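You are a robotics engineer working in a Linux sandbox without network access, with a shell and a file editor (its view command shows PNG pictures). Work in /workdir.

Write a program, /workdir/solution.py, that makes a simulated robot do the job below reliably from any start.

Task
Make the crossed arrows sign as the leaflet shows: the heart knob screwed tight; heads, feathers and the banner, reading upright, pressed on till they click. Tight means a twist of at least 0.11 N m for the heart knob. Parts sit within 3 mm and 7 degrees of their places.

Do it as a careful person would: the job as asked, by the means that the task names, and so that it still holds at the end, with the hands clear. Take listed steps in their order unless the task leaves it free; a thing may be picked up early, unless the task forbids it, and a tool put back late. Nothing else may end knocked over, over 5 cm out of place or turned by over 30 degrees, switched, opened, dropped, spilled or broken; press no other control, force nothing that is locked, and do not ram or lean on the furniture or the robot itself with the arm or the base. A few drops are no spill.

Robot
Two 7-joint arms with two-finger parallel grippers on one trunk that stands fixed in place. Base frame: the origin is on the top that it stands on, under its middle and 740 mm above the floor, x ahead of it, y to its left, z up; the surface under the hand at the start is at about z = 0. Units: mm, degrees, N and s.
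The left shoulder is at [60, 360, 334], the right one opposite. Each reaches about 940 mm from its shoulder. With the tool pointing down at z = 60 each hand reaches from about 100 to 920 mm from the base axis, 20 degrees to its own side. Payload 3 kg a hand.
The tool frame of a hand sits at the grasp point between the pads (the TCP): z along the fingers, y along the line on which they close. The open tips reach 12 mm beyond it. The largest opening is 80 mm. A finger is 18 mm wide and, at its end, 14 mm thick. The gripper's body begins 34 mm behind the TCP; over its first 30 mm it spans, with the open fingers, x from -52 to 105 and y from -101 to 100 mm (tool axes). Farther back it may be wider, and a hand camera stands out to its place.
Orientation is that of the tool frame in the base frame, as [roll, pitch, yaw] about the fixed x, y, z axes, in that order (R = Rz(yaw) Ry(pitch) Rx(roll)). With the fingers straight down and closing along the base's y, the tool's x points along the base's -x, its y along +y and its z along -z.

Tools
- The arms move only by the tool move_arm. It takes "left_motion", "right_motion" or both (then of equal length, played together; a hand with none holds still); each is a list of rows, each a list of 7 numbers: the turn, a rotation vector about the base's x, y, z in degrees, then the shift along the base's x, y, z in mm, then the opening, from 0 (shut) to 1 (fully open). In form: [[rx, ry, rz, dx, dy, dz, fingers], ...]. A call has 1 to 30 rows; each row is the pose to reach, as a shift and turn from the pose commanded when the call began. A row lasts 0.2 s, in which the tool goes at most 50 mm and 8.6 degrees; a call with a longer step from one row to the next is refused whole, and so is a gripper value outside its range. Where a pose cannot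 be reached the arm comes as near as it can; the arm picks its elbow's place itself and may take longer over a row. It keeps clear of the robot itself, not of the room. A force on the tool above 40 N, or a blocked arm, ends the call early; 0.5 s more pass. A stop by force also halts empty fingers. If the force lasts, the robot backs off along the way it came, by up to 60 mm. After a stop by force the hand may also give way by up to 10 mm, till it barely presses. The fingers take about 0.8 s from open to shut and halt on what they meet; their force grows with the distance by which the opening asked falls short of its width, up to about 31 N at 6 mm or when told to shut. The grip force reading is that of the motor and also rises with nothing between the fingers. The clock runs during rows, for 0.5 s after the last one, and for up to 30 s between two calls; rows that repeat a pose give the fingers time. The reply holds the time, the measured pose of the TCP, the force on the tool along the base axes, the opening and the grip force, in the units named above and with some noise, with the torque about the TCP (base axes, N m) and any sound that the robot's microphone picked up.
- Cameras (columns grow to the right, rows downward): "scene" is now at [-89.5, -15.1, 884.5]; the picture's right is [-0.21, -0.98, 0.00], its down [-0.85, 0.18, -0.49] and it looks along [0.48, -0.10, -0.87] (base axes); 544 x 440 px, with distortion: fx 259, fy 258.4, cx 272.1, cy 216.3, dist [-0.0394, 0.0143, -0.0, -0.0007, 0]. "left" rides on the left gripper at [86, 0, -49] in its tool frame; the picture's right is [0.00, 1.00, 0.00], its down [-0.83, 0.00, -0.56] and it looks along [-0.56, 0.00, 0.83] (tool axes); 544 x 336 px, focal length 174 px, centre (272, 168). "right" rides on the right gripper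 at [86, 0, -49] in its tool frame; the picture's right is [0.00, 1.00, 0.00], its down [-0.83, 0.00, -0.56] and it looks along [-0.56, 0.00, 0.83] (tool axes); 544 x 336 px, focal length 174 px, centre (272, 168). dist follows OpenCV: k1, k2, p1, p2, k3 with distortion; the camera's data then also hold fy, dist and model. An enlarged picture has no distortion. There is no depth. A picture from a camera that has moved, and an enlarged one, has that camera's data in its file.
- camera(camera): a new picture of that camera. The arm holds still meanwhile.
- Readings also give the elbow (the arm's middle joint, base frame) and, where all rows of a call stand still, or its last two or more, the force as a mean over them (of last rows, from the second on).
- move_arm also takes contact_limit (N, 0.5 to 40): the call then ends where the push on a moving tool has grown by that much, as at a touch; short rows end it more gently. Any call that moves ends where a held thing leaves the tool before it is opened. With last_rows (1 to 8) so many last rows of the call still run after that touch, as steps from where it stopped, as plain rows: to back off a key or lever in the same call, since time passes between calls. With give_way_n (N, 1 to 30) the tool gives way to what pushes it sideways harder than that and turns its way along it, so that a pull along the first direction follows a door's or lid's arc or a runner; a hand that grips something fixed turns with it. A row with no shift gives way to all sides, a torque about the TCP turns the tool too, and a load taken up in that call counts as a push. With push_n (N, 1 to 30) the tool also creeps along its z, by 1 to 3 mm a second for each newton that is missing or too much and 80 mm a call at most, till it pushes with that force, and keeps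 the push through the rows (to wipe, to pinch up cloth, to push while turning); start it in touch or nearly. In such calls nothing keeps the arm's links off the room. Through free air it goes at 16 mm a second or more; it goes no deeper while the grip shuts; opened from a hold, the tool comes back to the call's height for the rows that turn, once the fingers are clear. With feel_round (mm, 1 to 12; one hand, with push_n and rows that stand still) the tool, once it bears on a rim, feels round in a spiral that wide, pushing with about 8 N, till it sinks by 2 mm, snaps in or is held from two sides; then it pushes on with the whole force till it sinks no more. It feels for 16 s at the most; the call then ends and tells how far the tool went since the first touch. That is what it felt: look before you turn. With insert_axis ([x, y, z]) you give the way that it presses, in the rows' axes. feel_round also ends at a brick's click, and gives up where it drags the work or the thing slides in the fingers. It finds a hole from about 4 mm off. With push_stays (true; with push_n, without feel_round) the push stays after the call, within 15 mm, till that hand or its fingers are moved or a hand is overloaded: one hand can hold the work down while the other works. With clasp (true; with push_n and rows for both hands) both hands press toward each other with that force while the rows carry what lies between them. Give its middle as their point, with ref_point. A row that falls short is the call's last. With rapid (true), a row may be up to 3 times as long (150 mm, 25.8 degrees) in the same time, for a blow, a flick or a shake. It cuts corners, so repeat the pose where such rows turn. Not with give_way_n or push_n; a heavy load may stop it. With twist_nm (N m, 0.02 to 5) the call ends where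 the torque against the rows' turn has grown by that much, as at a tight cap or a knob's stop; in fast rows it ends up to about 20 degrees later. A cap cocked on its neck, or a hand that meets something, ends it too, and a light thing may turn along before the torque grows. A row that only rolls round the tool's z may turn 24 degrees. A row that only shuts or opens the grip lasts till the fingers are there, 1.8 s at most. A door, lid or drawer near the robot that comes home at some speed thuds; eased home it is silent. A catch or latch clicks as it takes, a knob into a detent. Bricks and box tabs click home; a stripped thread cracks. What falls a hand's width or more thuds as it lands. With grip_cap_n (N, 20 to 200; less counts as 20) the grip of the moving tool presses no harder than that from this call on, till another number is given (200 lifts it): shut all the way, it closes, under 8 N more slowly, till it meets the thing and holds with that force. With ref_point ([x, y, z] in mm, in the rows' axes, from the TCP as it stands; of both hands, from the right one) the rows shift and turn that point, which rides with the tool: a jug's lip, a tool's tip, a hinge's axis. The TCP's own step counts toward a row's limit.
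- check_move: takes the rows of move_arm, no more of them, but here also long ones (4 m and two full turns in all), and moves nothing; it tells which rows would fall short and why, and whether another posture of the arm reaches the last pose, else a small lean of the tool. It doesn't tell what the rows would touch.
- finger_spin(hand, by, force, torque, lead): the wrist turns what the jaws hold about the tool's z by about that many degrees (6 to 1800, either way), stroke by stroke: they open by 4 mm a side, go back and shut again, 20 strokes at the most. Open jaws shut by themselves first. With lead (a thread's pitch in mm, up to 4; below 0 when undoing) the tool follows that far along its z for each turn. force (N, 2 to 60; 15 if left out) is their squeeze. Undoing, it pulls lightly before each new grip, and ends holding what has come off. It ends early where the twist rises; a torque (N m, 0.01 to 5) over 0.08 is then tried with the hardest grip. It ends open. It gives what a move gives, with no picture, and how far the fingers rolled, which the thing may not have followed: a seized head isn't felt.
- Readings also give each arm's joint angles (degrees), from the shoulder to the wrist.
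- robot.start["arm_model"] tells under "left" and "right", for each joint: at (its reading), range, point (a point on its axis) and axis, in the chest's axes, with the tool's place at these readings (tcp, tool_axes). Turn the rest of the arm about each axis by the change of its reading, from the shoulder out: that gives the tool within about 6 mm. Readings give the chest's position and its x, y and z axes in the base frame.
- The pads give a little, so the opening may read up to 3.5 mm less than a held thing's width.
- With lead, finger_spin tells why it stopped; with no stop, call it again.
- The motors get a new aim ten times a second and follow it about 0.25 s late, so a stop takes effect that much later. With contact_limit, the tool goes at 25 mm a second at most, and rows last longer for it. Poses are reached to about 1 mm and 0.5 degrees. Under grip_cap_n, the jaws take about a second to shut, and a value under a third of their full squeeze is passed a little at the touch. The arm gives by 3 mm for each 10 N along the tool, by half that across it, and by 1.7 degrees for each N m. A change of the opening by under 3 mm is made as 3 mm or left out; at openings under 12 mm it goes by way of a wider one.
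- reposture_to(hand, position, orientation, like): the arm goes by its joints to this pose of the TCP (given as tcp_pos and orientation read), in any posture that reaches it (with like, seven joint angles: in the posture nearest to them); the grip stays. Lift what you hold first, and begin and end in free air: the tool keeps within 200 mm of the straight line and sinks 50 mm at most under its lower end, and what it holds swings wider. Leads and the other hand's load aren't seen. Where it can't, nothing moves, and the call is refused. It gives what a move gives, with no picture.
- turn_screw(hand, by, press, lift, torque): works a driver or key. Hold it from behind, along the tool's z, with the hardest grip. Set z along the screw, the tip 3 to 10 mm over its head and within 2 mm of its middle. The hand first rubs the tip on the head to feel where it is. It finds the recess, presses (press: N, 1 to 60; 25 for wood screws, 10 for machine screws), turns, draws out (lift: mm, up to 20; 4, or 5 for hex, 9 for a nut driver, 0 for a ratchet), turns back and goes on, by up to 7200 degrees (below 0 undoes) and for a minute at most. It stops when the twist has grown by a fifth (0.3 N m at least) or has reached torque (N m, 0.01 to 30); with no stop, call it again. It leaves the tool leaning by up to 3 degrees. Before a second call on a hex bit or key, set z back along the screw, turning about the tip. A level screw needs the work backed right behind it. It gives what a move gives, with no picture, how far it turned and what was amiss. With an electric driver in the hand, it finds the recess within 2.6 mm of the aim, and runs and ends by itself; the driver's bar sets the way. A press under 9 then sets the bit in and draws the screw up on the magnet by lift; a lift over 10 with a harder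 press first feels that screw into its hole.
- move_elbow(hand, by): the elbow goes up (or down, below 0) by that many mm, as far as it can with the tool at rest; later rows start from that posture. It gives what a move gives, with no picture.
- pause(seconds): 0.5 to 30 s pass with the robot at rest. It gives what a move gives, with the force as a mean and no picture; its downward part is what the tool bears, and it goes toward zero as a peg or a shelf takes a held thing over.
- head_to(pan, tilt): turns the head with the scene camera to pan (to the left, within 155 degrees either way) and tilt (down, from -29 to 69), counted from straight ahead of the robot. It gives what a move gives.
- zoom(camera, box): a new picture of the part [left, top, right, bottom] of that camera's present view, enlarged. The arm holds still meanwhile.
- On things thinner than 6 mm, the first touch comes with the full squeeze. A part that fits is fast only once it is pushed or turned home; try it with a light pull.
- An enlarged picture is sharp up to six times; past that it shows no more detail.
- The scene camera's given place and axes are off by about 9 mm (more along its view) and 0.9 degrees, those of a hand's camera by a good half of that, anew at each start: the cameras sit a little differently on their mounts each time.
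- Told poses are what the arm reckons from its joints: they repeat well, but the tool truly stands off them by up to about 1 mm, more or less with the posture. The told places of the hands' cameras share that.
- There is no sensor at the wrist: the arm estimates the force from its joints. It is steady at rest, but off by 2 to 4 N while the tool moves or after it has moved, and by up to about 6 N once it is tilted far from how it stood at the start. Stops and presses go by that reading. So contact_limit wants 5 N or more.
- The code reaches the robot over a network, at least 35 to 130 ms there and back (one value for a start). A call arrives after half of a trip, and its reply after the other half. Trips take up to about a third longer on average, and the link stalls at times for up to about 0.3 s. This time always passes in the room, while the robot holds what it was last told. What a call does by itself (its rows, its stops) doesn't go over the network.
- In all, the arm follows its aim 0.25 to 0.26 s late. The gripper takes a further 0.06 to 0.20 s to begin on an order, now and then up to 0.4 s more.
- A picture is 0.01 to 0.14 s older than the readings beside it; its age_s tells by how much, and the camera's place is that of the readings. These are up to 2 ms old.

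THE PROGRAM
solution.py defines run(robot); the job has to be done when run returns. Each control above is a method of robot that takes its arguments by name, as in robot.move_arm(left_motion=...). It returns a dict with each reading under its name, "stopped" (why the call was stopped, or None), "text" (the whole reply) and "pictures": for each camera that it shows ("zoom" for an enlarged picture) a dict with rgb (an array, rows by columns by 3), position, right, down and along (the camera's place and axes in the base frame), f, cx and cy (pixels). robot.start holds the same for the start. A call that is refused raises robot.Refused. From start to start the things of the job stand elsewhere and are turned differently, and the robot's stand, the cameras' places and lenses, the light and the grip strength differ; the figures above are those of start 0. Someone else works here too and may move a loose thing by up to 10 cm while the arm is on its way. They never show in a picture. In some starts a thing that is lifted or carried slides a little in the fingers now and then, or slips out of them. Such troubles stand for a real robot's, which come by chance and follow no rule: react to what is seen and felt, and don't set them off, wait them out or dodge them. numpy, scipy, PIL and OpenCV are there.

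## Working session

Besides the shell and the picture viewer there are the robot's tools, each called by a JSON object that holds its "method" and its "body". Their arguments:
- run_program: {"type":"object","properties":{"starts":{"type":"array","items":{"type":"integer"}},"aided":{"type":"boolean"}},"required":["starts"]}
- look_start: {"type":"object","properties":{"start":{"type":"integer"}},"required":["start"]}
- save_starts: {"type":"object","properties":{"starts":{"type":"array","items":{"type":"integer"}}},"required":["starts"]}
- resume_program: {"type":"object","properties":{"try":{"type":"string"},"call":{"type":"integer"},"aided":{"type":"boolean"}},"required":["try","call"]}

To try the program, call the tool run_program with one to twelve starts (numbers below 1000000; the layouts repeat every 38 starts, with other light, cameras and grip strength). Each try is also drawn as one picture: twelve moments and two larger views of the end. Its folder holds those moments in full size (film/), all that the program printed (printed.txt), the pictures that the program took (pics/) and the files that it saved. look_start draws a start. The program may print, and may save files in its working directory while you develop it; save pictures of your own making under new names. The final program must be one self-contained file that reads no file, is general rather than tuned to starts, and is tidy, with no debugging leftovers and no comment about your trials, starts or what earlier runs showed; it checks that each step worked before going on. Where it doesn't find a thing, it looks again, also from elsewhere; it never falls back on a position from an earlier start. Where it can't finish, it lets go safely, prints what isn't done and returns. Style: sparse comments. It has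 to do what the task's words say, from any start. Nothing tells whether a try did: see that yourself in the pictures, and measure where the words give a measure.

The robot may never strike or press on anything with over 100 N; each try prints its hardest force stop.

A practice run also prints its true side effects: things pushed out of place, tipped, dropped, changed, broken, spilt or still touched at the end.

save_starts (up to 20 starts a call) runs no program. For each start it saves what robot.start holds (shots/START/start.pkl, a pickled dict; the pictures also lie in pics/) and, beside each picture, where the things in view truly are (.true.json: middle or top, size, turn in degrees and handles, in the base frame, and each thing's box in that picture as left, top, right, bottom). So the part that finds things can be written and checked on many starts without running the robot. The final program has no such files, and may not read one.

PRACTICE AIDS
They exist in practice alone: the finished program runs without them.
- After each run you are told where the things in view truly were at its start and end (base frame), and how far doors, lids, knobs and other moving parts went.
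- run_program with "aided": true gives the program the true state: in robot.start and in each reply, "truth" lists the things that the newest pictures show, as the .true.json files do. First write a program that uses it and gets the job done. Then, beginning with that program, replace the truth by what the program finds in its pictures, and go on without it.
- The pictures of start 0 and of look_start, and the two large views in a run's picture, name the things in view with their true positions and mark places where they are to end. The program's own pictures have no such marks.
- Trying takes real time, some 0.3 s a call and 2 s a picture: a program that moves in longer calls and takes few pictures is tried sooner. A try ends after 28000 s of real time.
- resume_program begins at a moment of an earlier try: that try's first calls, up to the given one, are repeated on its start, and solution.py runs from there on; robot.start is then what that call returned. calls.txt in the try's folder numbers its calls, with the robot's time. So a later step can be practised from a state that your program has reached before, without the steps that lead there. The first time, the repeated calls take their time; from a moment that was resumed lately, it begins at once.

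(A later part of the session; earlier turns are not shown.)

```bash
cd /workdir; cat dev/src/e_arm.py dev/src/f_drive.py
```

```text
# ---------------------------------------------------------------- arms

LINKS = [(0, 333, 0), (0, 0, -90), (0, 316, 90), (82.5, 0, 90), (-82.5, 384, -90), (0, 0, 90), (88, 0, 90)]
SENSE = {'right': np.array([1, 1, 1, -1, 1, -1, 1]), 'left': np.array([-1, 1, -1, -1, -1, -1, -1])}
ZERO = {'right': np.array([0, 0, 0, 0, 0, 180, 45]), 'left': np.array([0, 0, 0, 0, 0, 180, -45])}
# Spheres that cover an arm: link (7 is the tool, 8 its fingers, 9 its load), centre, radius.
BALLS = np.array([
    (0, -1, -30, 0, 56), (0, -2, -76, -14, 53), (0, -9, -9, -109, 54), (0, -1, -2, -171, 57),
    (1, -4, 0, 31, 58), (1, 2, -8, 80, 48), (1, 0, -110, 0, 56), (1, 0, -170, 0, 56),
    (2, 0, 0, -60, 52), (2, 0, 0, -100, 58), (2, 80, 60, 0, 52), (2, 86, 21, 3, 57),
    (3, 0, 0, 20, 52), (3, 0, 0, 65, 55), (3, -80, 95, 0, 54), (3, -80, 62, -5, 50),
    (4, -2, -3, -219, 54), (4, -1, 44, -180, 41), (4, 0, 77, -128, 29), (4, -2, 78, -76, 38), (4, -3, 77, -3, 47), (4, -2, 45, -1, 49),
    (5, 2, 1, 3, 48), (5, 86, 38, 0, 41), (5, 87, -14, -1, 44), (6, 3, -1, 75, 47), (6, 35, 33, 83, 20),
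    (7, 0, -79, -50, 27), (7, 2, -76, -101, 26), (7, 2, 80, -53, 26), (7, 2, 81, -97, 24),
    *[(7, 0, y, z, 22) for y in (-42, 0, 42) for z in (-56, -95)],
    (7, 91, 0, -72, 24), (7, 55, 0, -85, 18), (7, -33, -2, -58, 25),
    *[(8, 0, y, z, 12) for y in (-36, 36) for z in (1, -22)], *[(9, 0, 0, 0, 0)] * 3], float)
BALL_LINK = BALLS[:, 0].astype(int)
MAST = np.array([(0, 0, 15, 52), (35, 0, 40, 36), (35, 0, 90, 36), *[(5 - 0.13 * z, 0, z, 38) for z in range(100, 950, 50)]])


def gaps(a, b):
    """The least gap between two sets of spheres, for each posture."""
    return (norm(a[..., :, None, :3] - b[..., None, :, :3], axis=-1) - a[..., :, None, 3] - b[..., None, :, 3]).min((-1, -2))


class Room:
    """The bare table, the walls, and the foot of the leaflets that lean toward the one ahead. Unseen, they count as near."""
    CELL, LEFT = 4.0, 620
    GRID = lattice((-40, -1000), (800, 640), CELL)

    def __init__(self):
        self.table = np.zeros(self.GRID.shape[:2], bool)
        self.wall, self.foot = 670.0, np.full(self.GRID.shape[1], 450.0)

    def cells(self, x, y):
        return tuple(np.round((value - origin) / self.CELL).astype(int).clip(0, size - 1)
                     for value, origin, size in zip((x, y), self.GRID[0, 0], self.table.shape))

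    def bare(self, points):
        return self.table[self.cells(points[..., 0], points[..., 1])]

    def survey(self, views, doubt=30):
        self.table = sample(views, self.GRID)[0][..., TABLE] > 0.5
        far = (ndimage.binary_opening(self.table, np.ones((4, 4))) * self.GRID[..., 0]).max(0)
        if (far > 400).any():
            wall = np.percentile(far[far > 400], 85)
            far = ndimage.median_filter(np.where(far > 400, far, wall), 13)
            self.wall, self.foot = wall - doubt - 10, ndimage.minimum_filter(far, int(2 * doubt / self.CELL)) - doubt

    def update(self, view):
        """Takes in a calibrated picture: the foot gives way as far as bare table is seen."""
        found, seen = sample([view], self.GRID, 0.5)
        self.table[seen] = found[seen, TABLE] > 0.5
        beyond = self.GRID[..., 0] > self.foot
        self.foot += self.CELL * (np.cumprod(~beyond | (seen & self.table), 0) * beyond).sum(0)
        self.foot = ndimage.grey_closing(self.foot, 25)
        self.wall = max(self.wall, ndimage.minimum_filter(self.foot, 25).max() - 35)

    def vacate(self, points):
        """Notes that no leaflet stands at these points."""
        np.maximum.at(self.foot, self.cells(*points.T[:2])[1], points[:, 0])

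    def clearance(self, balls):
        x, y, z, r = np.moveaxis(balls, -1, 0)
        gap = np.minimum(self.wall - x, self.LEFT - y)
        for side in (0, -10, 10, -20, 20, -35, 35, -55, 55):
            ramp = np.maximum(0.89 * (self.foot[self.cells(x, y + side)[1]] - x) + 0.45 * z, z - 275)
            gap = np.minimum(gap, np.hypot(np.maximum(ramp, 0), side) if side else ramp)
        return (gap - r).min(-1)


class Chain:
    """Kinematics and clearances of one arm."""

    def __init__(self, side, start, room):
        model, chest = start['arm_model'][side], np.array(start['chest position'], float)
        self.side, self.room = side, room
        self.shoulder = np.array(model['point'][0]) + chest
        self.low, self.high = np.array(model['range'], float).T
        self.flange = np.eye(4)
        tcp = np.eye(4)
        tcp[:3, :3], tcp[:3, 3] = np.transpose(model['tool_axes']), np.array(model['tcp']) + chest
        self.flange = inv(self.frames(model['at'])[0, 6]) @ tcp
        foot = [(0, 1, 0, 71), (6, 7, 59, 67), (5, 6, 122, 69), (-78, 0, 46, 69), (-50, 56, 0, 43), (-52, -50, -2, 38)]
        self.foot = np.array(foot) + (*self.shoulder[:2], 0, 0)
        self.spheres = BALLS[:, 1:].copy()

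    def load(self, shape=None, in_hand=None):
        self.spheres[-3:] = 0
        if shape:
            reach = np.array([shape.low[0] + 16, 0, shape.high[0] - 16])
            self.spheres[-3:] = np.c_[apply(in_hand, np.c_[reach, [0] * 3, [7] * 3]), [shape.high[1] + 4] * 3]

    def frames(self, joints):
        q = np.radians(np.atleast_2d(joints) * SENSE[self.side] + ZERO[self.side])
        T, out = frame(*self.shoulder[:2], self.shoulder[2] - LINKS[0][1]), []
        for angle, (a, d, alpha) in zip(q.T, LINKS):
            turn = np.tile(frame(z=d), (len(q), 1, 1))
            turn[:, 0, 0] = turn[:, 1, 1] = np.cos(angle)
            turn[:, 1, 0], turn[:, 0, 1] = np.sin(angle), -np.sin(angle)
            T = T @ frame(a, roll=alpha) @ turn
            out.append(T)
        return np.stack(out + [T @ self.flange], 1)

    def solve(self, T, step=9.0):
        """All postures for a tool pose, about step degrees apart."""
        x7, y7, z7, p7 = (T @ inv(self.flange))[:3].T
        outward = p7 - self.shoulder
        q7 = np.radians(wrap(np.degrees(np.arctan2(-outward @ y7, outward @ x7)) + np.arange(0, 360, step / 12)))
        x6 = np.outer(np.cos(q7), x7) - np.outer(np.sin(q7), y7)
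        z6 = np.outer(np.sin(q7), x7) + np.outer(np.cos(q7), y7)
        reach = p7 - 88 * x6 - self.shoulder
        L, v = norm(reach, axis=1), unit(reach)
        a, b, da, db = np.hypot(316, 82.5), np.hypot(384, 82.5), np.arctan2(82.5, 316), np.arctan2(82.5, 384)
        found = []
        with np.errstate(invalid='ignore', divide='ignore'):
            q4 = np.arccos((a * a + b * b - L * L) / (2 * a * b)) - np.pi - da - db
            g = np.arccos((b * b + L * L - a * a) / (2 * b * L)) + db
            vx, vz = (v * x6).sum(1), v @ z7
            for wrist in (1, -1):
                t = np.arctan2(vx, vz) + wrist * np.arccos(np.cos(g) / np.hypot(vx, vz))
                z5 = np.cos(t)[:, None] * z7 + np.sin(t)[:, None] * x6
                x4 = unit(z5 * np.cos(g)[:, None] - v)
                q5 = np.arctan2((z6 * x4).sum(1), (z6 * np.cross(x4, z5)).sum(1))
                x3 = x4 * np.cos(q4)[:, None] - z5 * np.sin(q4)[:, None]
                z3 = x4 * np.sin(q4)[:, None] + z5 * np.cos(q4)[:, None]
                for shoulder in (1, -1):
                    q1 = np.arctan2(shoulder * z3[:, 1], shoulder * z3[:, 0])
                    q2 = shoulder * np.arccos(z3[:, 2].clip(-1, 1))
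                    z2 = np.c_[-np.sin(q1), np.cos(q1), 0 * q1]
                    q3 = np.arctan2((x3 * z2).sum(1), (x3 * np.cross(z2, z3)).sum(1))
                    found.append(np.c_[q1, q2, q3, q4, q5, (np.pi - t + 0.5) % (2 * np.pi) - 0.5, q7])
        q = (np.degrees(np.vstack(found)) - ZERO[self.side]) * SENSE[self.side]
        q = q[((q > self.low + 1) & (q < self.high - 1)).all(1)]
        along = np.cumsum(np.abs(np.diff(q, axis=0, prepend=q[:1])).max(1).clip(0, step))
        return q[np.unique(along // step, return_index=True)[1]]

    def balls(self, joints):
        F = self.frames(joints)[:, np.minimum(BALL_LINK, 7)]
        centres = np.einsum('nkij,kj->nki', F[..., :3, :3], self.spheres[:, :3]) + F[..., :3, 3]
        return np.concatenate([centres, np.broadcast_to(self.spheres[:, 3:], centres.shape[:2] + (1,))], -1)

    def clearances(self, joints, other):
        """Per posture: the gaps to the robot itself and to the room, and the height of the arm above its fingers."""
        balls = self.balls(joints)
        outer, body = balls[:, BALL_LINK >= 2], balls[:, (BALL_LINK >= 2) & (BALL_LINK < 9)]
        outer[:, -3:, 2] = outer[:, -3:, 2].clip(70)
        own = np.min([gaps(body, np.vstack([self.foot, other])) - 27, gaps(body, MAST) + 10,
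                      gaps(balls[:, 17:-3], balls[:, :8]) - 27, gaps(balls[:, BALL_LINK >= 7], balls[:, 14:22]),
                      gaps(balls[:, -3:], np.vstack([self.foot, MAST])) + 4, 0.6 * (gaps(balls[:, 16:22], other[4:8]) - 135)], 0)
        height = (balls[..., 2] - balls[..., 3] + 50 * (BALL_LINK >= 8))[:, BALL_LINK >= 2].min(1)
        return own, self.room.clearance(outer), height

    def dexterity(self, joints):
        """The Jacobian's least singular value. Where it is small, the force reading is wild."""
        F = self.frames(joints)
        axes, levers = F[:, :7, :3, 2], F[:, 7:, :3, 3] - F[:, :7, :3, 3]
        return np.linalg.svd(np.dstack([np.cross(axes, levers) / 300, axes]), compute_uv=False)[:, -1]

    def strain(self, joints, other):
        """How awkward each posture is; infinite where it collides."""
        own, room, height = self.clearances(joints, other)
        room = np.minimum(room, height + 4)
        slack = np.minimum(joints - self.low, self.high - joints)
        cost = (np.maximum(0, 1 - slack / 20) ** 2).sum(1) * 3 + ((joints[:, [2, 4]] / 90) ** 2).sum(1) * 0.5
        cost += np.maximum(0, 1 - own / 25) ** 2 * 4 + 0.8 * np.maximum(0, 6 - own) + np.maximum(0, 1 - room / 30) ** 2 * 4
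        cost += np.maximum(0, 1 - joints[:, 3] / 50) ** 2 * 10 + np.clip((0.13 - self.dexterity(joints)) / 0.05, 0, 1.3) ** 2 * 5
        return np.where((own > -2) & (room > 8), cost, np.inf)


GIVE = 0.3  # mm for each newton along the tool


def strides(a, b):
    """The largest change of a joint between each posture of a and each of b; the last joint counts little."""
    return (np.abs(a[:, None] - np.atleast_2d(b)) * (1, 1, 1, 1, 1, 1, 0.125)).max(2)


def between(A, B, share):
    T = A @ twist(untwist(inv(A) @ B) * share)
    T[:3, 3] = A[:3, 3] + share * (B[:3, 3] - A[:3, 3])
    return T


class Arm:
    """Moves one arm and takes its pictures. pose is where the hand is, aim where it was last told to be."""

    def __init__(self, robot, side, room, home):
        self.robot, self.side, self.home, self.other = robot, side, home, None
        self.chain = Chain(side, robot.start, room)
        self.base = self.chain.shoulder[:2]
        self.mount, self.calibrated, self.handicap = np.eye(4), False, 2.0
        self.opening, self.clicks = 80.0, 0
        self.dice, self.refused = np.random.default_rng(0), np.zeros((0, 7))
        self.read(robot.start)
        self.aim, self.parked, self.table, self.lens = self.pose, self.joints, None, None

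    def read(self, reply):
        self.pose = frame(*reply[self.side + '_tcp_pos'], *reply[self.side + '_orientation'][::-1])
        self.joints = np.array(reply[self.side + '_joint angles'], float)
        self.force = np.array(reply[self.side + '_wrist_force'], float)
        self.moment = np.array(reply[self.side + '_moment'], float)
        self.width = reply[self.side + '_width']

    def call(self, name, aim, **arguments):
        """Makes a call that is meant to end at aim; returns why it was stopped, if it was."""
        reply = getattr(self.robot, name)(**arguments)
        self.read(reply)
        self.other.read(reply)
        self.clicks += any(sound in str(reply.get('heard')) for sound in ('snap', 'click'))
        aim = at_height(aim, self.pose[2, 3])
        self.aim = raised(aim if max(apart(aim, self.pose)) < 1.3 else self.pose, -GIVE * self.force[2] * (self.force[2] > 6))
        return reply['stopped']

    # Postures.

    def obstacle(self):
        """The other arm, which stays parked while this one works."""
        return np.vstack([self.other.chain.balls(self.other.parked)[0], self.other.chain.foot])

    def postures(self, T, near=None, stride=45):
        joints = self.chain.solve(T, min(9, stride / 5))
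        joints = joints[(np.abs(joints[:, None] - self.refused).max(2) > 6).all(1)]
        if near is not None:
            joints = joints[(strides(joints, near) < stride).any(1)]
        cost = self.chain.strain(joints, self.obstacle()) if len(joints) else np.zeros(0)
        return joints[cost < np.inf], cost[cost < np.inf]

    def thread(self, poses, start=None, stride=42):
        """The easiest run of postures through the poses, and its cost; infinite if there is none."""
        layers, before, total = [], start, np.zeros(1)
        for T in poses:
            joints, strain = self.postures(T, before, stride)
            if not len(joints):
                return np.inf, None
            step = np.zeros((len(joints), 1)) if before is None else strides(joints, before) / stride
            sums = np.where(step < 1, total + step ** 2, np.inf)
            layers.append((joints, sums.argmin(1)))
            before, total = joints, sums.min(1) + strain
        run, index = [], total.argmin()
        for joints, parents in layers[::-1]:
            run.insert(0, joints[index])
            index = parents[index]
        return total.min() / len(poses), run

    def ease(self, *poses):
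        return self.thread(poses)[0]

    def above(self, T, dz):
        """The pose dz higher. Close to either arm's base it also lies further out, where the hand has room."""
        outward = min(T[:2, 3] - self.base, T[:2, 3] - self.other.base, key=norm)
        shift = max(0, 215 - norm(outward)) * np.clip((T[2, 3] + dz - 40) / 55, 0, 1)
        return frame(*unit(outward) * shift, dz) @ T

    def ascent(self, T, dz):
        return [self.above(T, step) for step in (28, 52) if step < dz - 10] + [self.above(T, dz)]

    def course(self, lift, last, start=None):
        """The easiest postures through the poses of lift, a level arc round the arm's base, and the last poses."""
        A, B = lift[-1], last[0]
        ends = np.array([A[:2, 3], B[:2, 3]]) - self.base
        radii, bearings = norm(ends, axis=1), np.degrees(np.arctan2(ends[:, 1], ends[:, 0]))
        turn, best = heading(B @ inv(A)), (np.inf, None)
        for middle, spin in itertools.product((radii.mean(), 320, 420), (turn, turn - np.copysign(360, turn))):
            length = np.abs(radii - middle).sum() + np.radians(np.ptp(bearings)) * middle
            shares = np.linspace(0, 1, int(max(length / 35, abs(spin) / 15)) + 2)[1:-1]
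            way = [frame(yaw=spin * t) @ A for t in shares]
            for T, t in zip(way, shares):
                radius = np.interp(t, (0, 0.35, 0.65, 1), (radii[0], middle, middle, radii[1]))
                T[:3, 3] = apply(frame(*self.base, yaw=np.interp(t, (0, 1), bearings)), (radius, 0, max(A[2, 3], B[2, 3])))
            cost, run = self.thread([*lift, *way, *last], start)
            best = min(best, (cost + len(way) / 25, run), key=first)
            if best[0] < 2:
                break
        return best

    # Straight moves of the tool.

    def rows(self, poses):
        turns = Rotation.from_matrix([T[:3, :3] @ self.aim[:3, :3].T for T in poses]).as_rotvec(degrees=True)
        for before, turn in zip(turns, turns[1:]):
            turn[:] = min(turn, turn - 360 * unit(turn), key=lambda option: norm(option - before))
        shifts = [T[:3, 3] - self.aim[:3, 3] for T in poses]
        return {self.side + '_motion': np.c_[turns, shifts, np.full(len(poses), self.opening / 80)].tolist()}

    def steps(self, way, speed, spin):
        """Cuts a way into calls, each a list of poses that starts and ends gently."""
        way = [self.aim, *way]
        marks = np.cumsum([0] + [max(mm / speed, degrees / spin, 1e-6) for mm, degrees in map(apart, way, way[1:])])
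        cuts, calls = np.linspace(0, marks[-1], int(marks[-1] // 20) + 2), []
        for a, b in zip(cuts, cuts[1:]):
            pace = np.r_[0.5, np.ones(int(b - a)), 0.5] if b - a > 1 else np.ones(1)
            index = np.interp(a + (b - a) * np.cumsum(pace) / pace.sum(), marks, np.arange(len(way)))
            calls.append([between(way[int(i)], way[int(i) + 1], i % 1) for i in index.clip(0, len(way) - 1 - 1e-9)])
        return calls

    def can_follow(self, *way):
        """Whether the arm can be left to pick its own postures along the way."""
        try:
            return self.joints[3] < 163 and 'would fall short' not in self.robot.check_move(**self.rows(way))['text']
        except self.robot.Refused:
            return False

    def glide(self, *way, speed=30.0, **options):
        """Follows straight lines through the poses, speed mm to a row; returns why it was stopped, if it was."""
        if self.can_follow(*way):
            stops = (self.call('move_arm', poses[-1], **self.rows(poses), **options) for poses in self.steps(way, speed, 7))
            stopped = next(filter(None, stops), None)
            if "robot's body" not in str(stopped) and (stopped or max(apart(self.aim, way[-1])) < 3.5):
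                return stopped
            way = way[-1:]
        return self.inch(way, min(3 * speed, 20), options.get('contact_limit', np.inf))

    def inch(self, way, size, contact_limit=np.inf):
        poses, force = sum(self.steps(way, size, size / 2), []), self.force[2]
        return self.follow(poses, 6 + 0.7 * size, lambda: self.force[2] - force > contact_limit)

    def follow(self, poses, stride, enough=bool, push=0.0):
        """Passes through the poses by short joint moves, in postures that the arm would not pick itself."""
        poses = list(poses)
        for _ in range(8):
            runs = (self.thread(poses, self.joints, stride * slack)[1] for slack in (1, 1.5, 2.2))
            try:
                for like in next(filter(None, runs), ()):
                    stopped = self.reposture(at_height(poses[0], self.pose[2, 3] - GIVE * push) if push else poses[0], like)
                    if stopped or enough():
                        return stopped or 'touch'
                    poses.pop(0)
            except self.robot.Refused:
                continue
            break
        if poses:
            raise Trouble(f'the {self.side} arm cannot move that way')

    def go(self, *way, speed=30.0):
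        """A move through free air that has to arrive."""
        stopped = self.glide(*way, speed=speed)
        if not stopped and max(apart(self.pose, way[-1])) > 1.3:
            stopped = self.glide(way[-1], speed=speed)
        if stopped or max(apart(self.pose, way[-1])) > 2:
            raise Trouble(f'the {self.side} hand did not arrive ({stopped or "out of reach"})')

    def rise(self, height, speed=30.0):
        if self.pose[2, 3] < height - 5:
            self.go(*self.ascent(self.aim, height - self.aim[2, 3]), speed=speed)

    def lower(self, goal, speed=1.0):
        """Creeps to the pose; returns how far above it the hand met something."""
        if self.glide(goal, speed=speed, contact_limit=8) and self.force[2] < 6:
            self.glide(goal, speed=speed, contact_limit=8)
        return self.pose[2, 3] - goal[2, 3]

    def push(self, force, seconds=2.0):
        if self.can_follow(raised(self.aim, -GIVE * force)):
            return self.call('move_arm', self.aim, **self.rows([self.aim] * int(5 * seconds)), push_n=force)
        for _ in range(4):
            if self.force[2] < force - 3:
                self.inch([raised(self.aim, GIVE * (self.force[2] - force))], 4)

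    def unload(self):
        """Eases off a push, so that the hand stays where it is when it lets go."""
        for _ in range(2):
            if self.force[2] > 6:
                self.glide(at_height(self.aim, self.pose[2, 3]), speed=2)

    def grip(self, opening):
        self.opening = float(np.clip(opening, 0, 80))
        self.call('move_arm', self.aim, **self.rows([self.aim] * 2))

    # Moves by the joints.

    def reposture(self, T, like):
        angles = Rotation.from_matrix(T[:3, :3]).as_euler('xyz', degrees=True)
        try:
            return self.call('reposture_to', T, hand=self.side, position=T[:3, 3].tolist(), orientation=angles.tolist(), like=like.tolist())
        except self.robot.Refused:
            self.refused = np.vstack([self.refused[-60:], like])
            raise

    def route(self, goal, margin):
        """Postures to pass through so that straight joint moves stay clear; None if none are found."""
        start, other = self.joints, self.obstacle()
        least = np.minimum((margin, 15, 115), np.min(self.chain.clearances(np.array([start, goal]), other), 1) - 2)

        def clear(a, b):
            joints = np.linspace(a, b, int(np.abs(b - a).max() / 4) + 3)
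            return (self.chain.frames(joints)[:, 7, 2, 3].min() > 88
                    and (np.min(self.chain.clearances(joints, other), 1) > least).all())

        if clear(start, goal):
            return [goal]
        for scatter, count in itertools.product((15, 30, 50), (1, 2)):
            middles = np.linspace(start, goal, count + 2)[1:-1]
            vias = (middles + self.dice.normal(0, scatter, (60, 1, 7))).clip(self.chain.low + 5, self.chain.high - 5)
            for via in sorted(vias, key=lambda via: norm(via - middles)):
                if all(map(clear, [start, *via], [*via, goal])):
                    return [*via, goal]
        return None

    def swing(self, goal, depth=3):
        """A straight joint move, in pieces along which the tool strays little."""
        path = self.chain.frames(np.linspace(self.joints, goal, 11))[:, 7]
        ends = path[[0, -1], :3, 3]
        stray = norm(path[:, :3, 3] - np.linspace(*ends, 11), axis=1).max()
        if depth and (stray > 150 or path[:, 2, 3].min() < ends[:, 2].min() - 35):
            self.swing((self.joints + goal) / 2, depth - 1)
            return self.swing(goal, depth - 1)
        stopped = self.reposture(path[-1], goal)
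        if stopped:
            raise Trouble(f'the {self.side} arm was stopped ({stopped})')

    def travel(self, goal, like=None):
        """Takes the hand to a pose in free air by its joints, in an easy posture."""
        self.rise(100)
        joints, cost = self.postures(goal)
        cost = cost + norm(joints - self.joints, axis=1) / 200 if like is None else norm(joints - like, axis=1) / 20 + cost / 4
        for margin in (10, 20, 35, 10, 20):
            if not np.isfinite(cost).any():
                break
            choice = joints[cost.argmin()]
            cost[norm(joints - choice, axis=1) < 1.2 * margin] = np.inf
            try:
                for posture in self.route(choice, margin) or ():
                    self.swing(posture)
            except self.robot.Refused:
                continue
            if max(apart(self.pose, goal)) < 5:
                return
        raise Trouble(f'the {self.side} arm found no way')

    def carry(self, *last):
        """Takes the load to the first of these poses, in a posture that suits the others; low and level if it can."""
        mm, degrees = apart(self.pose, last[0])
        if mm < 40 and degrees < 20 and self.can_follow(*last):
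            return self.go(last[0])
        for _ in range(6):
            run = self.course([self.pose], last, self.joints)[1]
            if run is None:
                break
            run = run[1:len(run) - len(last) + 1]
            try:
                while run:
                    count = next((n for n in range(min(len(run), 6), 1, -1) if self.keeps_level(run[n - 1])), 1)
                    self.swing_level(run[count - 1])
                    run = run[count:]
                return
            except self.robot.Refused:
                continue
        high = self.above(last[0], 55)
        run = self.thread([high, *last])[1]
        if run is None:
            raise Trouble(f'the {self.side} arm cannot bring its load there')
        self.rise(high[2, 3])
        self.travel(high, run[0])
        self.go(last[0])

    def keeps_level(self, goal):
        joints = np.linspace(self.joints, goal, 15)
        path = self.chain.frames(joints)[:, 7]
        sag = path[:, 2, 3] - path[[0, -1], 2, 3].min()
        clear = np.min(self.chain.clearances(joints, self.obstacle())) > 8
        return clear and -3 < sag.min() and sag.max() < 20 and np.ptp(path[:, 2, 2]) < 0.002

    def swing_level(self, goal, depth=3):
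        if depth and np.abs(goal - self.joints).max() > 13 and not self.keeps_level(goal):
            middle = (self.joints + goal) / 2
            A, M, B = self.chain.frames([self.joints, middle, goal])[:, 7]
            T = between(A, B, 0.5)
            joints = self.chain.solve(about(T, T[:2, 3], heading(M @ inv(T))), 1.5)
            joints = joints[np.abs(joints - middle).max(1) < 0.3 * np.abs(goal - self.joints).max()]
            if len(joints):
                self.swing_level(joints[norm(joints - middle, axis=1).argmin()], depth - 1)
                return self.swing_level(goal, depth - 1)
        self.swing(goal)

    def park(self):
        if max(apart(self.pose, self.home)) > 10:
            self.travel(self.home)
        self.parked = self.joints

    def picture(self, points=None):
        """The hand camera's whole picture, or the enlarged part of it that holds these points."""
        hand = (self.pose, self.width)
        if points is None:
            self.lens = View(self.robot.camera(camera=self.side)['pictures'][self.side], self.table, self.mount, hand)
            self.lens_offset, self.table = inv(self.pose) @ self.lens.told, self.lens.table
            if self.calibrated:
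                self.chain.room.update(self.lens)
            return self.lens
        self.lens.told = self.pose @ self.lens_offset
        self.lens.place(self.mount)
        return View(enlarged(self.robot, self.side, self.lens, points), self.table, self.mount, hand)


def enlarged(robot, camera, whole, points):
    pixels = whole.project(np.asarray(points, float)).clip(0, whole.size)
    low, high = pixels.min(0), pixels.max(0)
    half = whole.size / 2 * np.clip(((high - low + 8) / whole.size).max(), 1 / 6, 1)
    middle = ((low + high) / 2).clip(half, whole.size - half)
    corners = np.r_[np.floor(middle - half), np.ceil(middle + half)].clip(0, np.tile(whole.size, 2))
    return robot.zoom(camera=camera, box=[int(c) for c in corners])['pictures']['zoom']
```

```bash
cd /workdir; cat dev/src/g_look.py dev/src/b_shapes.py
```

```text
# ---------------------------------------------------------------- the kit, and where it is

TILTS = 0, 15, 30, 45, -10, -20, -27


class Thing:
    """A part of the kit. It belongs at seat, in its host's frame.

    Grips are given as (x, y, turn, height of what the fingertips stay above). Spare ones and tilted ones
    only serve to lay it elsewhere. At spot, fingertips can press it home.
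    """

    def __init__(self, name, shape, colour, host=None, seat=None, spot=0, grips=(), spare=()):
        self.name, self.shape, self.colour, self.host, self.seat, self.spot = name, shape, colour, host, seat, spot
        self.pose, self.placed, self.done = None, False, False
        self.doubts, self.decoys, self.relays, self.seen_closely = Counter(), [], 0, False
        self.grips = []
        pad = lattice((-9, -50), (9, 50), 0.2)
        for (x, y, yaw, floor), half_turn, tilt in itertools.product([*grips, *spare], (0, 180), TILTS):
            level = frame(x, y, 0, yaw + half_turn)
            across = pad[shape.height_at(apply(level, pad)) > floor + 1][:, 1]
            height = floor + 2 + tip_depth(0 if shape is KNOB else tilt)
            pose = level @ tool(0, (across.min() + across.max()) / 2, height, 0, tilt)
            self.grips.append(Grip(pose, np.ptp(across) + 0.6, tilt, (x, y, yaw, floor) in grips and not tilt))

    def goal(self):
        return self.host.pose @ self.seat

    def in_place(self, pose):
        """Whether it would stand on its pegs or its stud in this pose, home or not."""
        off = inv(self.goal()) @ pose
        if self.shape is KNOB:
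            return norm(off[:2, 3]) < 6 and -10 < off[2, 3] < 2 and lean(off) < 10
        return norm(off[:2, 3]) < 2.8 and -4 < off[2, 3] < 6 and lean(off) < 6 and abs(heading(off)) < 4


def tip_depth(tilt):
    """How far the fingertips reach below the TCP."""
    return 12 * np.cos(np.radians(tilt)) + 9 * np.sin(np.radians(abs(tilt)))


def kit():
    """The sign, and its parts in the leaflet's order."""
    sign = Thing('sign', SIGN, PINK)
    arrows = [('white', WHITE, SHAFTS[0], 45), ('brown', BROWN, SHAFTS[1], 135)]
    shafts = [Thing(f'{name} shaft', shape, colour, sign, frame(z=18, yaw=yaw), -25, [(x, 0, 0, 0) for x in (-20, 20, -55, 55)],
                    [(-77, 0, 0, 0), (85, 0, 0, 0), (-77, 0, 90, 13.5), (84.5, 0, 90, 13.5)])
              for name, colour, shape, yaw in arrows]
    knob = Thing('heart knob', KNOB, RED, sign, frame(z=38, yaw=29), 0, [(0, 0, 45, 12), (0, 0, 135, 12)],
                 [(0, 0, 0, 12), (0, 3, 90, 12), (0, 13, 90, 12), (-6, -6, 45, 12), (6, -6, 135, 12), (3, 3, 45, 12), (-3, 3, 135, 12)])
    heads = [Thing(f'{name} head', HEAD, colour, shaft, frame(95.5, 0, 14), -11, [(-20, 0, 0, 0)],
                   [(0, y, 90, 0) for y in (0, -6, 6)] + [(x, 0, yaw, 0) for x in (-13, -22) for yaw in (27, -27)] + [(-30, 0, 0, 0), (-12, 0, 0, 0)])
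             for (name, colour, _, _), shaft in zip(arrows, shafts)]
    feathers = [Thing(f'{name} feather', FEATHER, colour, shaft, frame(-85, 0, 14), 8, [(8, 0, 0, 0)],
                      [(0, 0, 90, 0), (-10, 0, 0, 0), (-26, 0, 0, 0), (22, 0, 0, 0)])
                for (name, colour, _, _), shaft in zip(arrows, shafts)]
    banner = Thing('banner', BANNER, BLACK, sign, frame(0, -92, 18), 0, [(0, 0, 0, 0)], [(-26, 0, 0, 0), (26, 0, 0, 0)])
    return sign, [*shafts, knob, *heads, *feathers, banner]


class Bench:
    """Keeps track of the room and the kit by the cameras."""
    LOW, HIGH = np.array([0, -950]), np.array([700, 500])

    def __init__(self, robot):
        self.robot, self.room = robot, Room()
        self.sign, self.parts = kit()
        self.arms = [Arm(robot, 'right', self.room, tool(270, -835, 330, 114)), Arm(robot, 'left', self.room, tool(380, 450, 400))]
        self.arms[0].other, self.arms[1].other = self.arms[::-1]

    def assembly(self):
        return [self.sign] + [part for part in self.parts if part.placed]

    def cover(self, thing):
        return [(other.shape, other.pose) for other in self.assembly() if other is not thing and other.pose is not None]

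    def put(self, thing, pose):
        """Notes a thing's pose; what is mounted on it goes along."""
        for part in self.parts:
            if part.placed and part.host is thing:
                self.put(part, pose @ inv(thing.pose) @ part.pose)
        thing.pose = pose

    def match(self, thing, guess, views, loose):
        """The best fit near a rough guess, over the turns that its outline leaves open."""
        spread = (10, 10, 4 * loose, loose, loose, 10)
        if thing is self.sign:
            mounted = [(part.shape, part.colour, inv(thing.pose) @ part.pose) for part in self.assembly()[1:]]
            T, score = sign_turn(fit(SIGN, guess, views, (10, 10, 4 * loose, loose / 4, loose / 4, 0), reach=8)[0], views, mounted), -1
            for x, y in ((0, 0), (0, 0), (2.5, 0), (-2.5, 0), (0, 2.5), (0, -2.5)):
                if score < 0.85:
                    guess = frame(*T[:3, 3], heading(T)) @ frame(x, y)
                    found = fit(SIGN, guess, views, (*spread[:5], 2), [(shape, guess @ seat) for shape, _, seat in mounted], 4)
                    T, score = max((T, score), found, key=lambda found: found[1])
            return T, score
        turns = range(0, 360, 30) if thing.shape is KNOB else (0,)
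        T, score = max((fit(thing.shape, guess @ frame(yaw=turn), views, spread, self.cover(thing), 7) for turn in turns), key=lambda found: found[1])
        if thing.shape is BANNER:
            view = max(views, key=lambda view: view.shows(view.project(apply(T, BANNER.corners))).sum())
            T = T @ frame(yaw=180 * (lettering(T, view) < 0))
        if thing.shape in SHAFTS:
            T, score = fit(thing.shape, shaft_ends(T, views, thing.colour), views, spread, self.cover(thing), 4)
        return T, score

    def recognise(self, thing, views, low=LOW, high=HIGH, arm=None):
        """Looks for a thing in these pictures, and closer with the arm's camera. True if it is found."""
        best, found = {SIGN: 1.15, KNOB: 1.62}.get(thing.shape, 1.33), None
        loose = 0.0 if arm and arm.calibrated else 1.0
        taken = [other.pose[:2, 3] for other in self.assembly() if other is not thing and other.shape is thing.shape]
        for guess, patch in sightings(thing.shape, thing.colour, views, low, high):
            if patch + 1 < best or any(norm(guess[:2, 3] - at) < 25 for at in taken + thing.decoys * (arm is None)):
                continue
            close = [arm.picture(apply(guess, thing.shape.corners * (1.25, 1.25, 1)))] if arm else views
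            T, score = self.match(thing, guess, close, loose)
            if arm: print('   saw', thing.name, xyz(T), round(patch, 2), round(score, 2))  # DEBUG
            if patch + score > best and score > 0.55:
                best, found = patch + score, T
                if best > 1.6:
                    break
        if found is not None:
            if thing.pose is None or apart(thing.pose, found)[0] > 35:
                thing.doubts.clear()
            self.put(thing, flat(found))
            thing.seen_closely = not loose
            self.room.vacate(apply(thing.pose, thing.shape.surface(2)) - (25 * loose, 0, 0))
        return found is not None

    def observe(self, arm, thing, radius=130):
        """Finds a thing anew near its last place, from where the arm is."""
        around = thing.pose[:2, 3]
        reach = radius + thing.shape.radius
        view = arm.picture()
        return self.recognise(thing, [view], around - reach, around + reach, arm) or self.aslant(arm, thing, view)

    def aslant(self, arm, thing, view):
        """Looks for a part that is not flat on the table: in its seat, on the sign or across something. True if found."""
        if thing is self.sign or not arm.calibrated:
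            return False
        shape, guesses, places = thing.shape, [thing.pose] * bool(thing.pose[2, 3]), [(thing.pose, 5)]
        if self.refine(self.sign, [view], reach=6.0):
            guesses.append(thing.goal())
            places = [(self.sign.pose, 18), (self.sign.pose, 30), *places]
        for T, z in places:
            guesses += [guess for guess, _ in sightings(shape, thing.colour, [view], T[:2, 3] - 170, T[:2, 3] + 170, z, 2)]
        turns = range(0, 360, 60) if shape is KNOB else (0, 180) if shape in SHAFTS else (0,)
        slants = [(0, 0), *arc(0, 0, min(14, 700 / shape.radius), n=4)]
        found, best = None, 0.8 if shape is KNOB else 0.7
        for guess in guesses:
            close = [arm.picture(apply(guess, shape.corners * (1.3, 1.3, 1)))]
            for yaw, slant in itertools.product(turns, slants):
                T = guess @ frame(0, 0, 0, yaw, *slant)
                for reach in (9, 4):
                    T, score = fit(shape, T, close, (8, 8, 6, 10, 10, 20), self.cover(thing), reach)
                if score > best and -3 < T[2, 3] < 65 and self.coloured(thing, T, close) > 0.6:
                    found, best = T, score
            print('   aslant', thing.name, found is not None and xyz(inv(self.sign.pose) @ found), round(best, 2))  # DEBUG
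            if best > 0.92:
                break
        if found is not None:
            thing.pose = flat(found) if found[2, 3] < 3 and lean(found) < 4 else found
            thing.seen_closely, thing.placed = True, thing.in_place(found)
        return found is not None

    def coloured(self, thing, T, views):
        """The share of a thing's top that shows its colour."""
        found, seen = sample(views, apply(T, thing.shape.surface(3)))
        return found[seen, thing.colour].sum() / max(1, seen.sum())

    def refine(self, thing, views, spread=(3, 3, 0.3, 0.1, 0.1, 2), reach=4.0, load=()):
        """Fits a thing where it is thought to be. True if it is there."""
        T, score = fit(thing.shape, thing.pose, views, spread, [*self.cover(thing), *load], reach)
        print('      fit', thing.name, xyz(inv(thing.pose) @ T), round(score, 2))  # DEBUG
        there = score > (0.48 if thing is self.sign else 0.55)
        if there:
            self.put(thing, T if thing.pose[2, 3] else flat(T))
        return there

    def survey(self, things):
        """Looks over the whole table with the scene camera and the parked right hand. Returns what is not found."""
        for arm in sorted(self.arms, key=lambda arm: np.allclose(arm.joints, arm.parked, atol=1)):
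            arm.park()
        self.robot.head_to(pan=-15, tilt=62)
        whole = View(self.robot.camera(camera='scene')['pictures']['scene'])
        views = [View(enlarged(self.robot, 'scene', whole, np.c_[box(x, x + 395, y, y + 340), np.zeros(4)]), whole.table)
                 for x in (0, 395) for y in (-930, -590, -250, 90)]
        if not self.room.table.any():
            self.room.survey([whole, *views])
        missing = [thing for thing in things if not self.recognise(thing, views)]
        if missing:
            view = self.arms[0].picture()
            missing = [thing for thing in missing if not self.recognise(thing, [view], arm=self.arms[0])]
        return missing

    def use(self, arm):
        arm.other.park()
        return arm

    def vantages(self, point, height, arms=None):
        """Poses from which a hand camera sees this point well, the easiest first."""
        options = []
        for arm, yaw, back in itertools.product(arms or self.arms, range(0, 360, 30), (0.3, 0.7)):
            T = frame(*point, yaw=yaw) @ tool(50 - back * height, 0, height)
            options.append((arm.ease(T) + 2 * back + arm.handicap + max(apart(arm.pose, T)) / 400, arm, T))
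        return [option[1:] for option in sorted(options, key=first) if option[0] < np.inf]

    def tour(self, thing, count=3):
        """Takes a hand camera to a few sides of a thing's last place, and yields the arm at each."""
        used = []
        for arm, T in self.vantages(thing.pose[:2, 3], 190):
            if len(used) < count and all(apart(T, other)[1] > 80 for other in used):
                used.append(T)
                try:
                    if not arm.calibrated and thing is not self.sign:
                        self.calibrate(arm)
                    self.use(arm).travel(T)
                except Trouble:
                    continue
                yield arm

    def search(self, thing):
        """Looks near the last place, then over the whole table, then from above patch by patch."""
        if thing.pose is not None:
            if any(self.observe(arm, thing, 200) for arm in self.tour(thing)):
                return
            thing.decoys.append(thing.pose[:2, 3])
        if not self.survey([thing]):
            return
        for x, y in itertools.product((200, 480), (-260, -520, -780, 0, 260)):
            over_table = self.room.bare(lattice((x - 150, y - 150), (x + 150, y + 150), 10)).mean() > 0.1
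            for arm, T in self.vantages((x, y), 290)[:int(over_table)]:
                self.use(arm).travel(T)
                if self.recognise(thing, [arm.picture()], arm=arm):
                    return
        raise Trouble(f'the {thing.name} is nowhere to be seen')

    def calibrate(self, arm):
        """Finds how the hand camera really sits, from three sides of the sign."""
        seen, arm.handicap = [], arm.handicap + 3
        options = [frame(yaw=yaw) @ tool(-back, side, z) for yaw in range(0, 360, 30) for back, side, z in ((35, 40, 170), (70, -40, 210), (150, 0, 210))]
        for _ in range(9):
            poses = [frame(*self.sign.pose[:2, 3]) @ T for T in options]
            costs = [arm.ease(T) + norm(option[:2, 3]) / 100 + sum(4 * max(0, 1 - apart(T, view.hand[0])[1] / 110) for view, _ in seen)
                     for T, option in zip(poses, options)]
            if min(costs) == np.inf:
                break
            options.pop(int(np.argmin(costs)))
            self.use(arm).travel(poses[np.argmin(costs)])
            if not self.observe(arm, self.sign):
                seen = []
                self.search(self.sign)
                continue
            view = arm.picture(apply(self.sign.pose, SIGN.corners))
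            T, score = self.match(self.sign, self.sign.pose, [view], 1.0)
            T, score = fit(SIGN, T, [view], (5, 5, 5, 1, 1, 1), self.cover(self.sign), 1.5)
            seen = seen[-2:] + [(view, T)] * int(score > 0.7)
            if len(seen) == 3 and self.solve_mount(arm, seen):
                return
        raise Trouble(f'the {arm.side} camera could not be calibrated')

    def solve_mount(self, arm, seen):
        rim, guess = np.c_[arc(0, 0, 110, n=8), np.full(8, 18)], self.sign.pose

        def misses(p):
            sign = apply(guess @ frame(p[6], p[7], 0, p[8]), rim)
            off = [apply(view.told @ twist(p[:6]) @ inv(view.pose) @ T, rim) - sign for view, T in seen]
            return np.r_[np.ravel(off), p[:6] / (6, 6, 6, 0.7, 0.7, 0.7)]

        p = optimize.least_squares(misses, np.zeros(9)).x
        error = np.abs(misses(p)[:-6]).max()
        print('   mount', arm.side, p[:6].round(2), round(error, 2))  # DEBUG
        if error < 0.8:
            arm.mount, arm.calibrated, arm.handicap = twist(p[:6]), True, 0.0
            self.put(self.sign, guess @ frame(p[6], p[7], 0, p[8]))
            self.sign.seen_closely = True
            arm.picture()
        return arm.calibrated
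# ---------------------------------------------------------------- shapes

class Shape:
    """Upright slabs with holes, tapered pegs and painted lines; gives edge samples and a solid test."""
    CELL = 0.4

    def __init__(self, slabs, holes=(), pegs=(), lines=(), step=1.5):
        self.slabs, self.holes, self.pegs, self.step = slabs, holes, pegs, step
        outline = np.vstack([poly for poly, _, _ in slabs])
        self.low, self.high = outline.min(0) - 2, outline.max(0) + 2
        self.radius = norm(outline, axis=1).max()
        size = np.ceil((self.high - self.low) / self.CELL).astype(int)
        self.top = np.full(size[::-1], -1.0, np.float32)
        self.bottom = np.full(size[::-1], 99.0, np.float32)
        for poly, z0, z1 in slabs:
            mask = np.zeros(size[::-1], np.uint8)
            cv2.fillPoly(mask, [np.int32(((poly - self.low) / self.CELL - 0.5) * 16)], 1, shift=4)
            self.top[mask > 0] = np.maximum(self.top[mask > 0], z1)
            self.bottom[mask > 0] = np.minimum(self.bottom[mask > 0], z0)
        y, x = (np.indices(self.top.shape) + 0.5) * self.CELL + self.low[::-1, None, None]
        for px, py, _, z1, r, tip, taper in pegs:
            d = np.hypot(x - px, y - py)
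            self.top = np.where(d < r + 0.2, z1 - taper * np.clip((d - tip) / (r - tip), 0, 1), self.top)
        self.top, self.bottom = ndimage.minimum_filter(self.top, 3), ndimage.maximum_filter(self.bottom, 3)
        self.height = float(self.top.max())
        segments = []
        for poly, z0, z1 in slabs:
            for a, b, c in zip(np.roll(poly, 1, 0), poly, np.roll(poly, -1, 0)):
                segments += [((*b, z), (*c, z)) for z in (z0, z1)]
                if unit(b - a) @ unit(c - b) < 0.6:
                    segments.append(((*b, z0), (*b, z1)))
        rings = list(holes)
        for px, py, z0, z1, r, tip, _ in pegs:
            rings += [(px, py, z0, r), (px, py, z1, tip)]
        self.points, self.tangents = self.sample([*segments, *lines])
        self.slab_edges = len(self.sample(segments)[0])
        for px, py, z, r in rings:
            ring = np.c_[arc(0, 0, 1, n=int(6 + 5 * r)), np.zeros(int(6 + 5 * r))]
            self.points = np.vstack([self.points, ring * r + (px, py, z)])
            self.tangents = np.vstack([self.tangents, np.cross([0, 0, 1], ring)])
        self.corners = np.vstack([np.c_[poly, np.full(len(poly), z)] for poly, *zs in slabs for z in zs])

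    def sample(self, segments, step=None):
        points, tangents = [], []
        for a, b in np.array(segments, float):
            n = max(1, round(norm(b - a) / (step or self.step)))
            points.append(a + np.outer((np.arange(n) + 0.5) / n, b - a))
            tangents.append(np.tile(unit(b - a), (n, 1)))
        return np.vstack(points), np.vstack(tangents)

    def edges(self, eye):
        """Edge samples as seen from eye (own frame), with the flanks of the pegs."""
        flanks = []
        for px, py, z0, z1, r, tip, taper in self.pegs:
            toward = np.r_[eye[:2] - (px, py), 0]
            if norm(toward) > 0.4 * abs(eye[2] - z1):
                for side in np.outer([1, -1], np.cross([0, 0, 1], unit(toward))):
                    flanks.append((side * r + (px, py, z0), side * r + (px, py, z1 - taper)))
        if not flanks:
            return self.points, self.tangents
        points, tangents = self.sample(flanks, 0.8)
        return np.vstack([self.points, points]), np.vstack([self.tangents, tangents])

    def cells(self, points):
        cell = np.floor((points[..., :2] - self.low) / self.CELL).astype(int)
        return cell[..., 1].clip(0, self.top.shape[0] - 1), cell[..., 0].clip(0, self.top.shape[1] - 1)

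    def height_at(self, points):
        return self.top[self.cells(points)]

    def surface(self, cell):
        points = lattice(self.low, self.high, cell).reshape(-1, 3)
        points[:, 2] = self.height_at(points)
        return points[points[:, 2] > 0]

    def contains(self, points):
        cells = self.cells(points)
        return (points[..., 2] < self.top[cells] - 0.25) & (points[..., 2] > self.bottom[cells] + 0.25)


def feather_outline():
    notches = [(x - 10.5 * k, y) for k in range(5) for x, y in ((19.3, 22), (20.9, 18.3), (17.5, 18.3), (13.5, 22))]
    return mirrored([(38, 8), (24, 22), *notches, (-38, 22), (-24, 0)])


def heart_outline(x=11.57, y=7.43, r=13.43, tip=-24.08):
    start = np.degrees(np.arctan2(tip - y, -x) + np.arccos(r / np.hypot(x, y - tip)))
    lobe = arc(x, y, r, start, np.degrees(np.arccos(-x / r)), 24)
    return np.vstack([[(0, tip)], lobe, lobe[-2::-1] * (-1, 1)])


def shaft_shape(lap_low, lap_high):
    slabs = [(box(-100, -8.45, -7.9, 7.9), 0, 14), (box(8.45, 100, -7.9, 7.9), 0, 14), (box(-8.45, 8.45, -7.9, 7.9), lap_low, lap_high)]
    stripes = [((x, -8, 14), (x, 8, 14)) for x in (-43.9, -40.25, -36.9, -33.25)]
    pegs = [(x, 0, 14, 23.2, 2.5, 1, 2.5) for x in (-92, -62, 78, 91)]
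    return Shape(slabs, [(0, 0, lap_high, 3.55)], pegs, stripes)


def sign_shape():
    guides = apply(frame(yaw=45), [(x, y, 0) for x in (-36, 36) for y in (-11.6, 11.6)])
    pegs = [(x, y, 18, 27, 3, 1.2, 2.5) for x, y, _ in guides]
    pegs += [(x, -92, 18, 27, 2.5, 1, 2.5) for x in (-30, 30)] + [(0, 0, 18, 41, 3, 2.25, 1)]
    planks = [((-w, y + d, 18), (w, y + d, 18))
              for y, w in ((-70.5, 92), (-23.5, 112), (23.5, 112), (70.5, 92)) for d in (-0.66, 0.66)]
    return Shape([(arc(0, 0, 120, n=180), 0, 15.6), (arc(0, 0, 118.7, n=180), 15.6, 18)], (), pegs, planks, 4)


SIGN = sign_shape()
SHAFTS = shaft_shape(0, 7), shaft_shape(7, 14)
HEAD = Shape([(mirrored([(29, 0), (-15, 22), (-29, 22), (-25, 0)]), 0, 10)], [(x, 0, 10, 3.1) for x in (-17.5, -4.5)])
FEATHER = Shape([(feather_outline(), 0, 10)], [(x, 0, 10, 3.1) for x in (-7, 23)])
BANNER = Shape([(mirrored([(36.3, 0), (40, 14), (-40, 14), (-36.3, 0)]), 0, 10)], [(x, 0, 10, 3.1) for x in (-30, 30)])
KNOB = Shape([(heart_outline(), 12, 26), (arc(0, 0, 12, n=40), 0, 12)])
```

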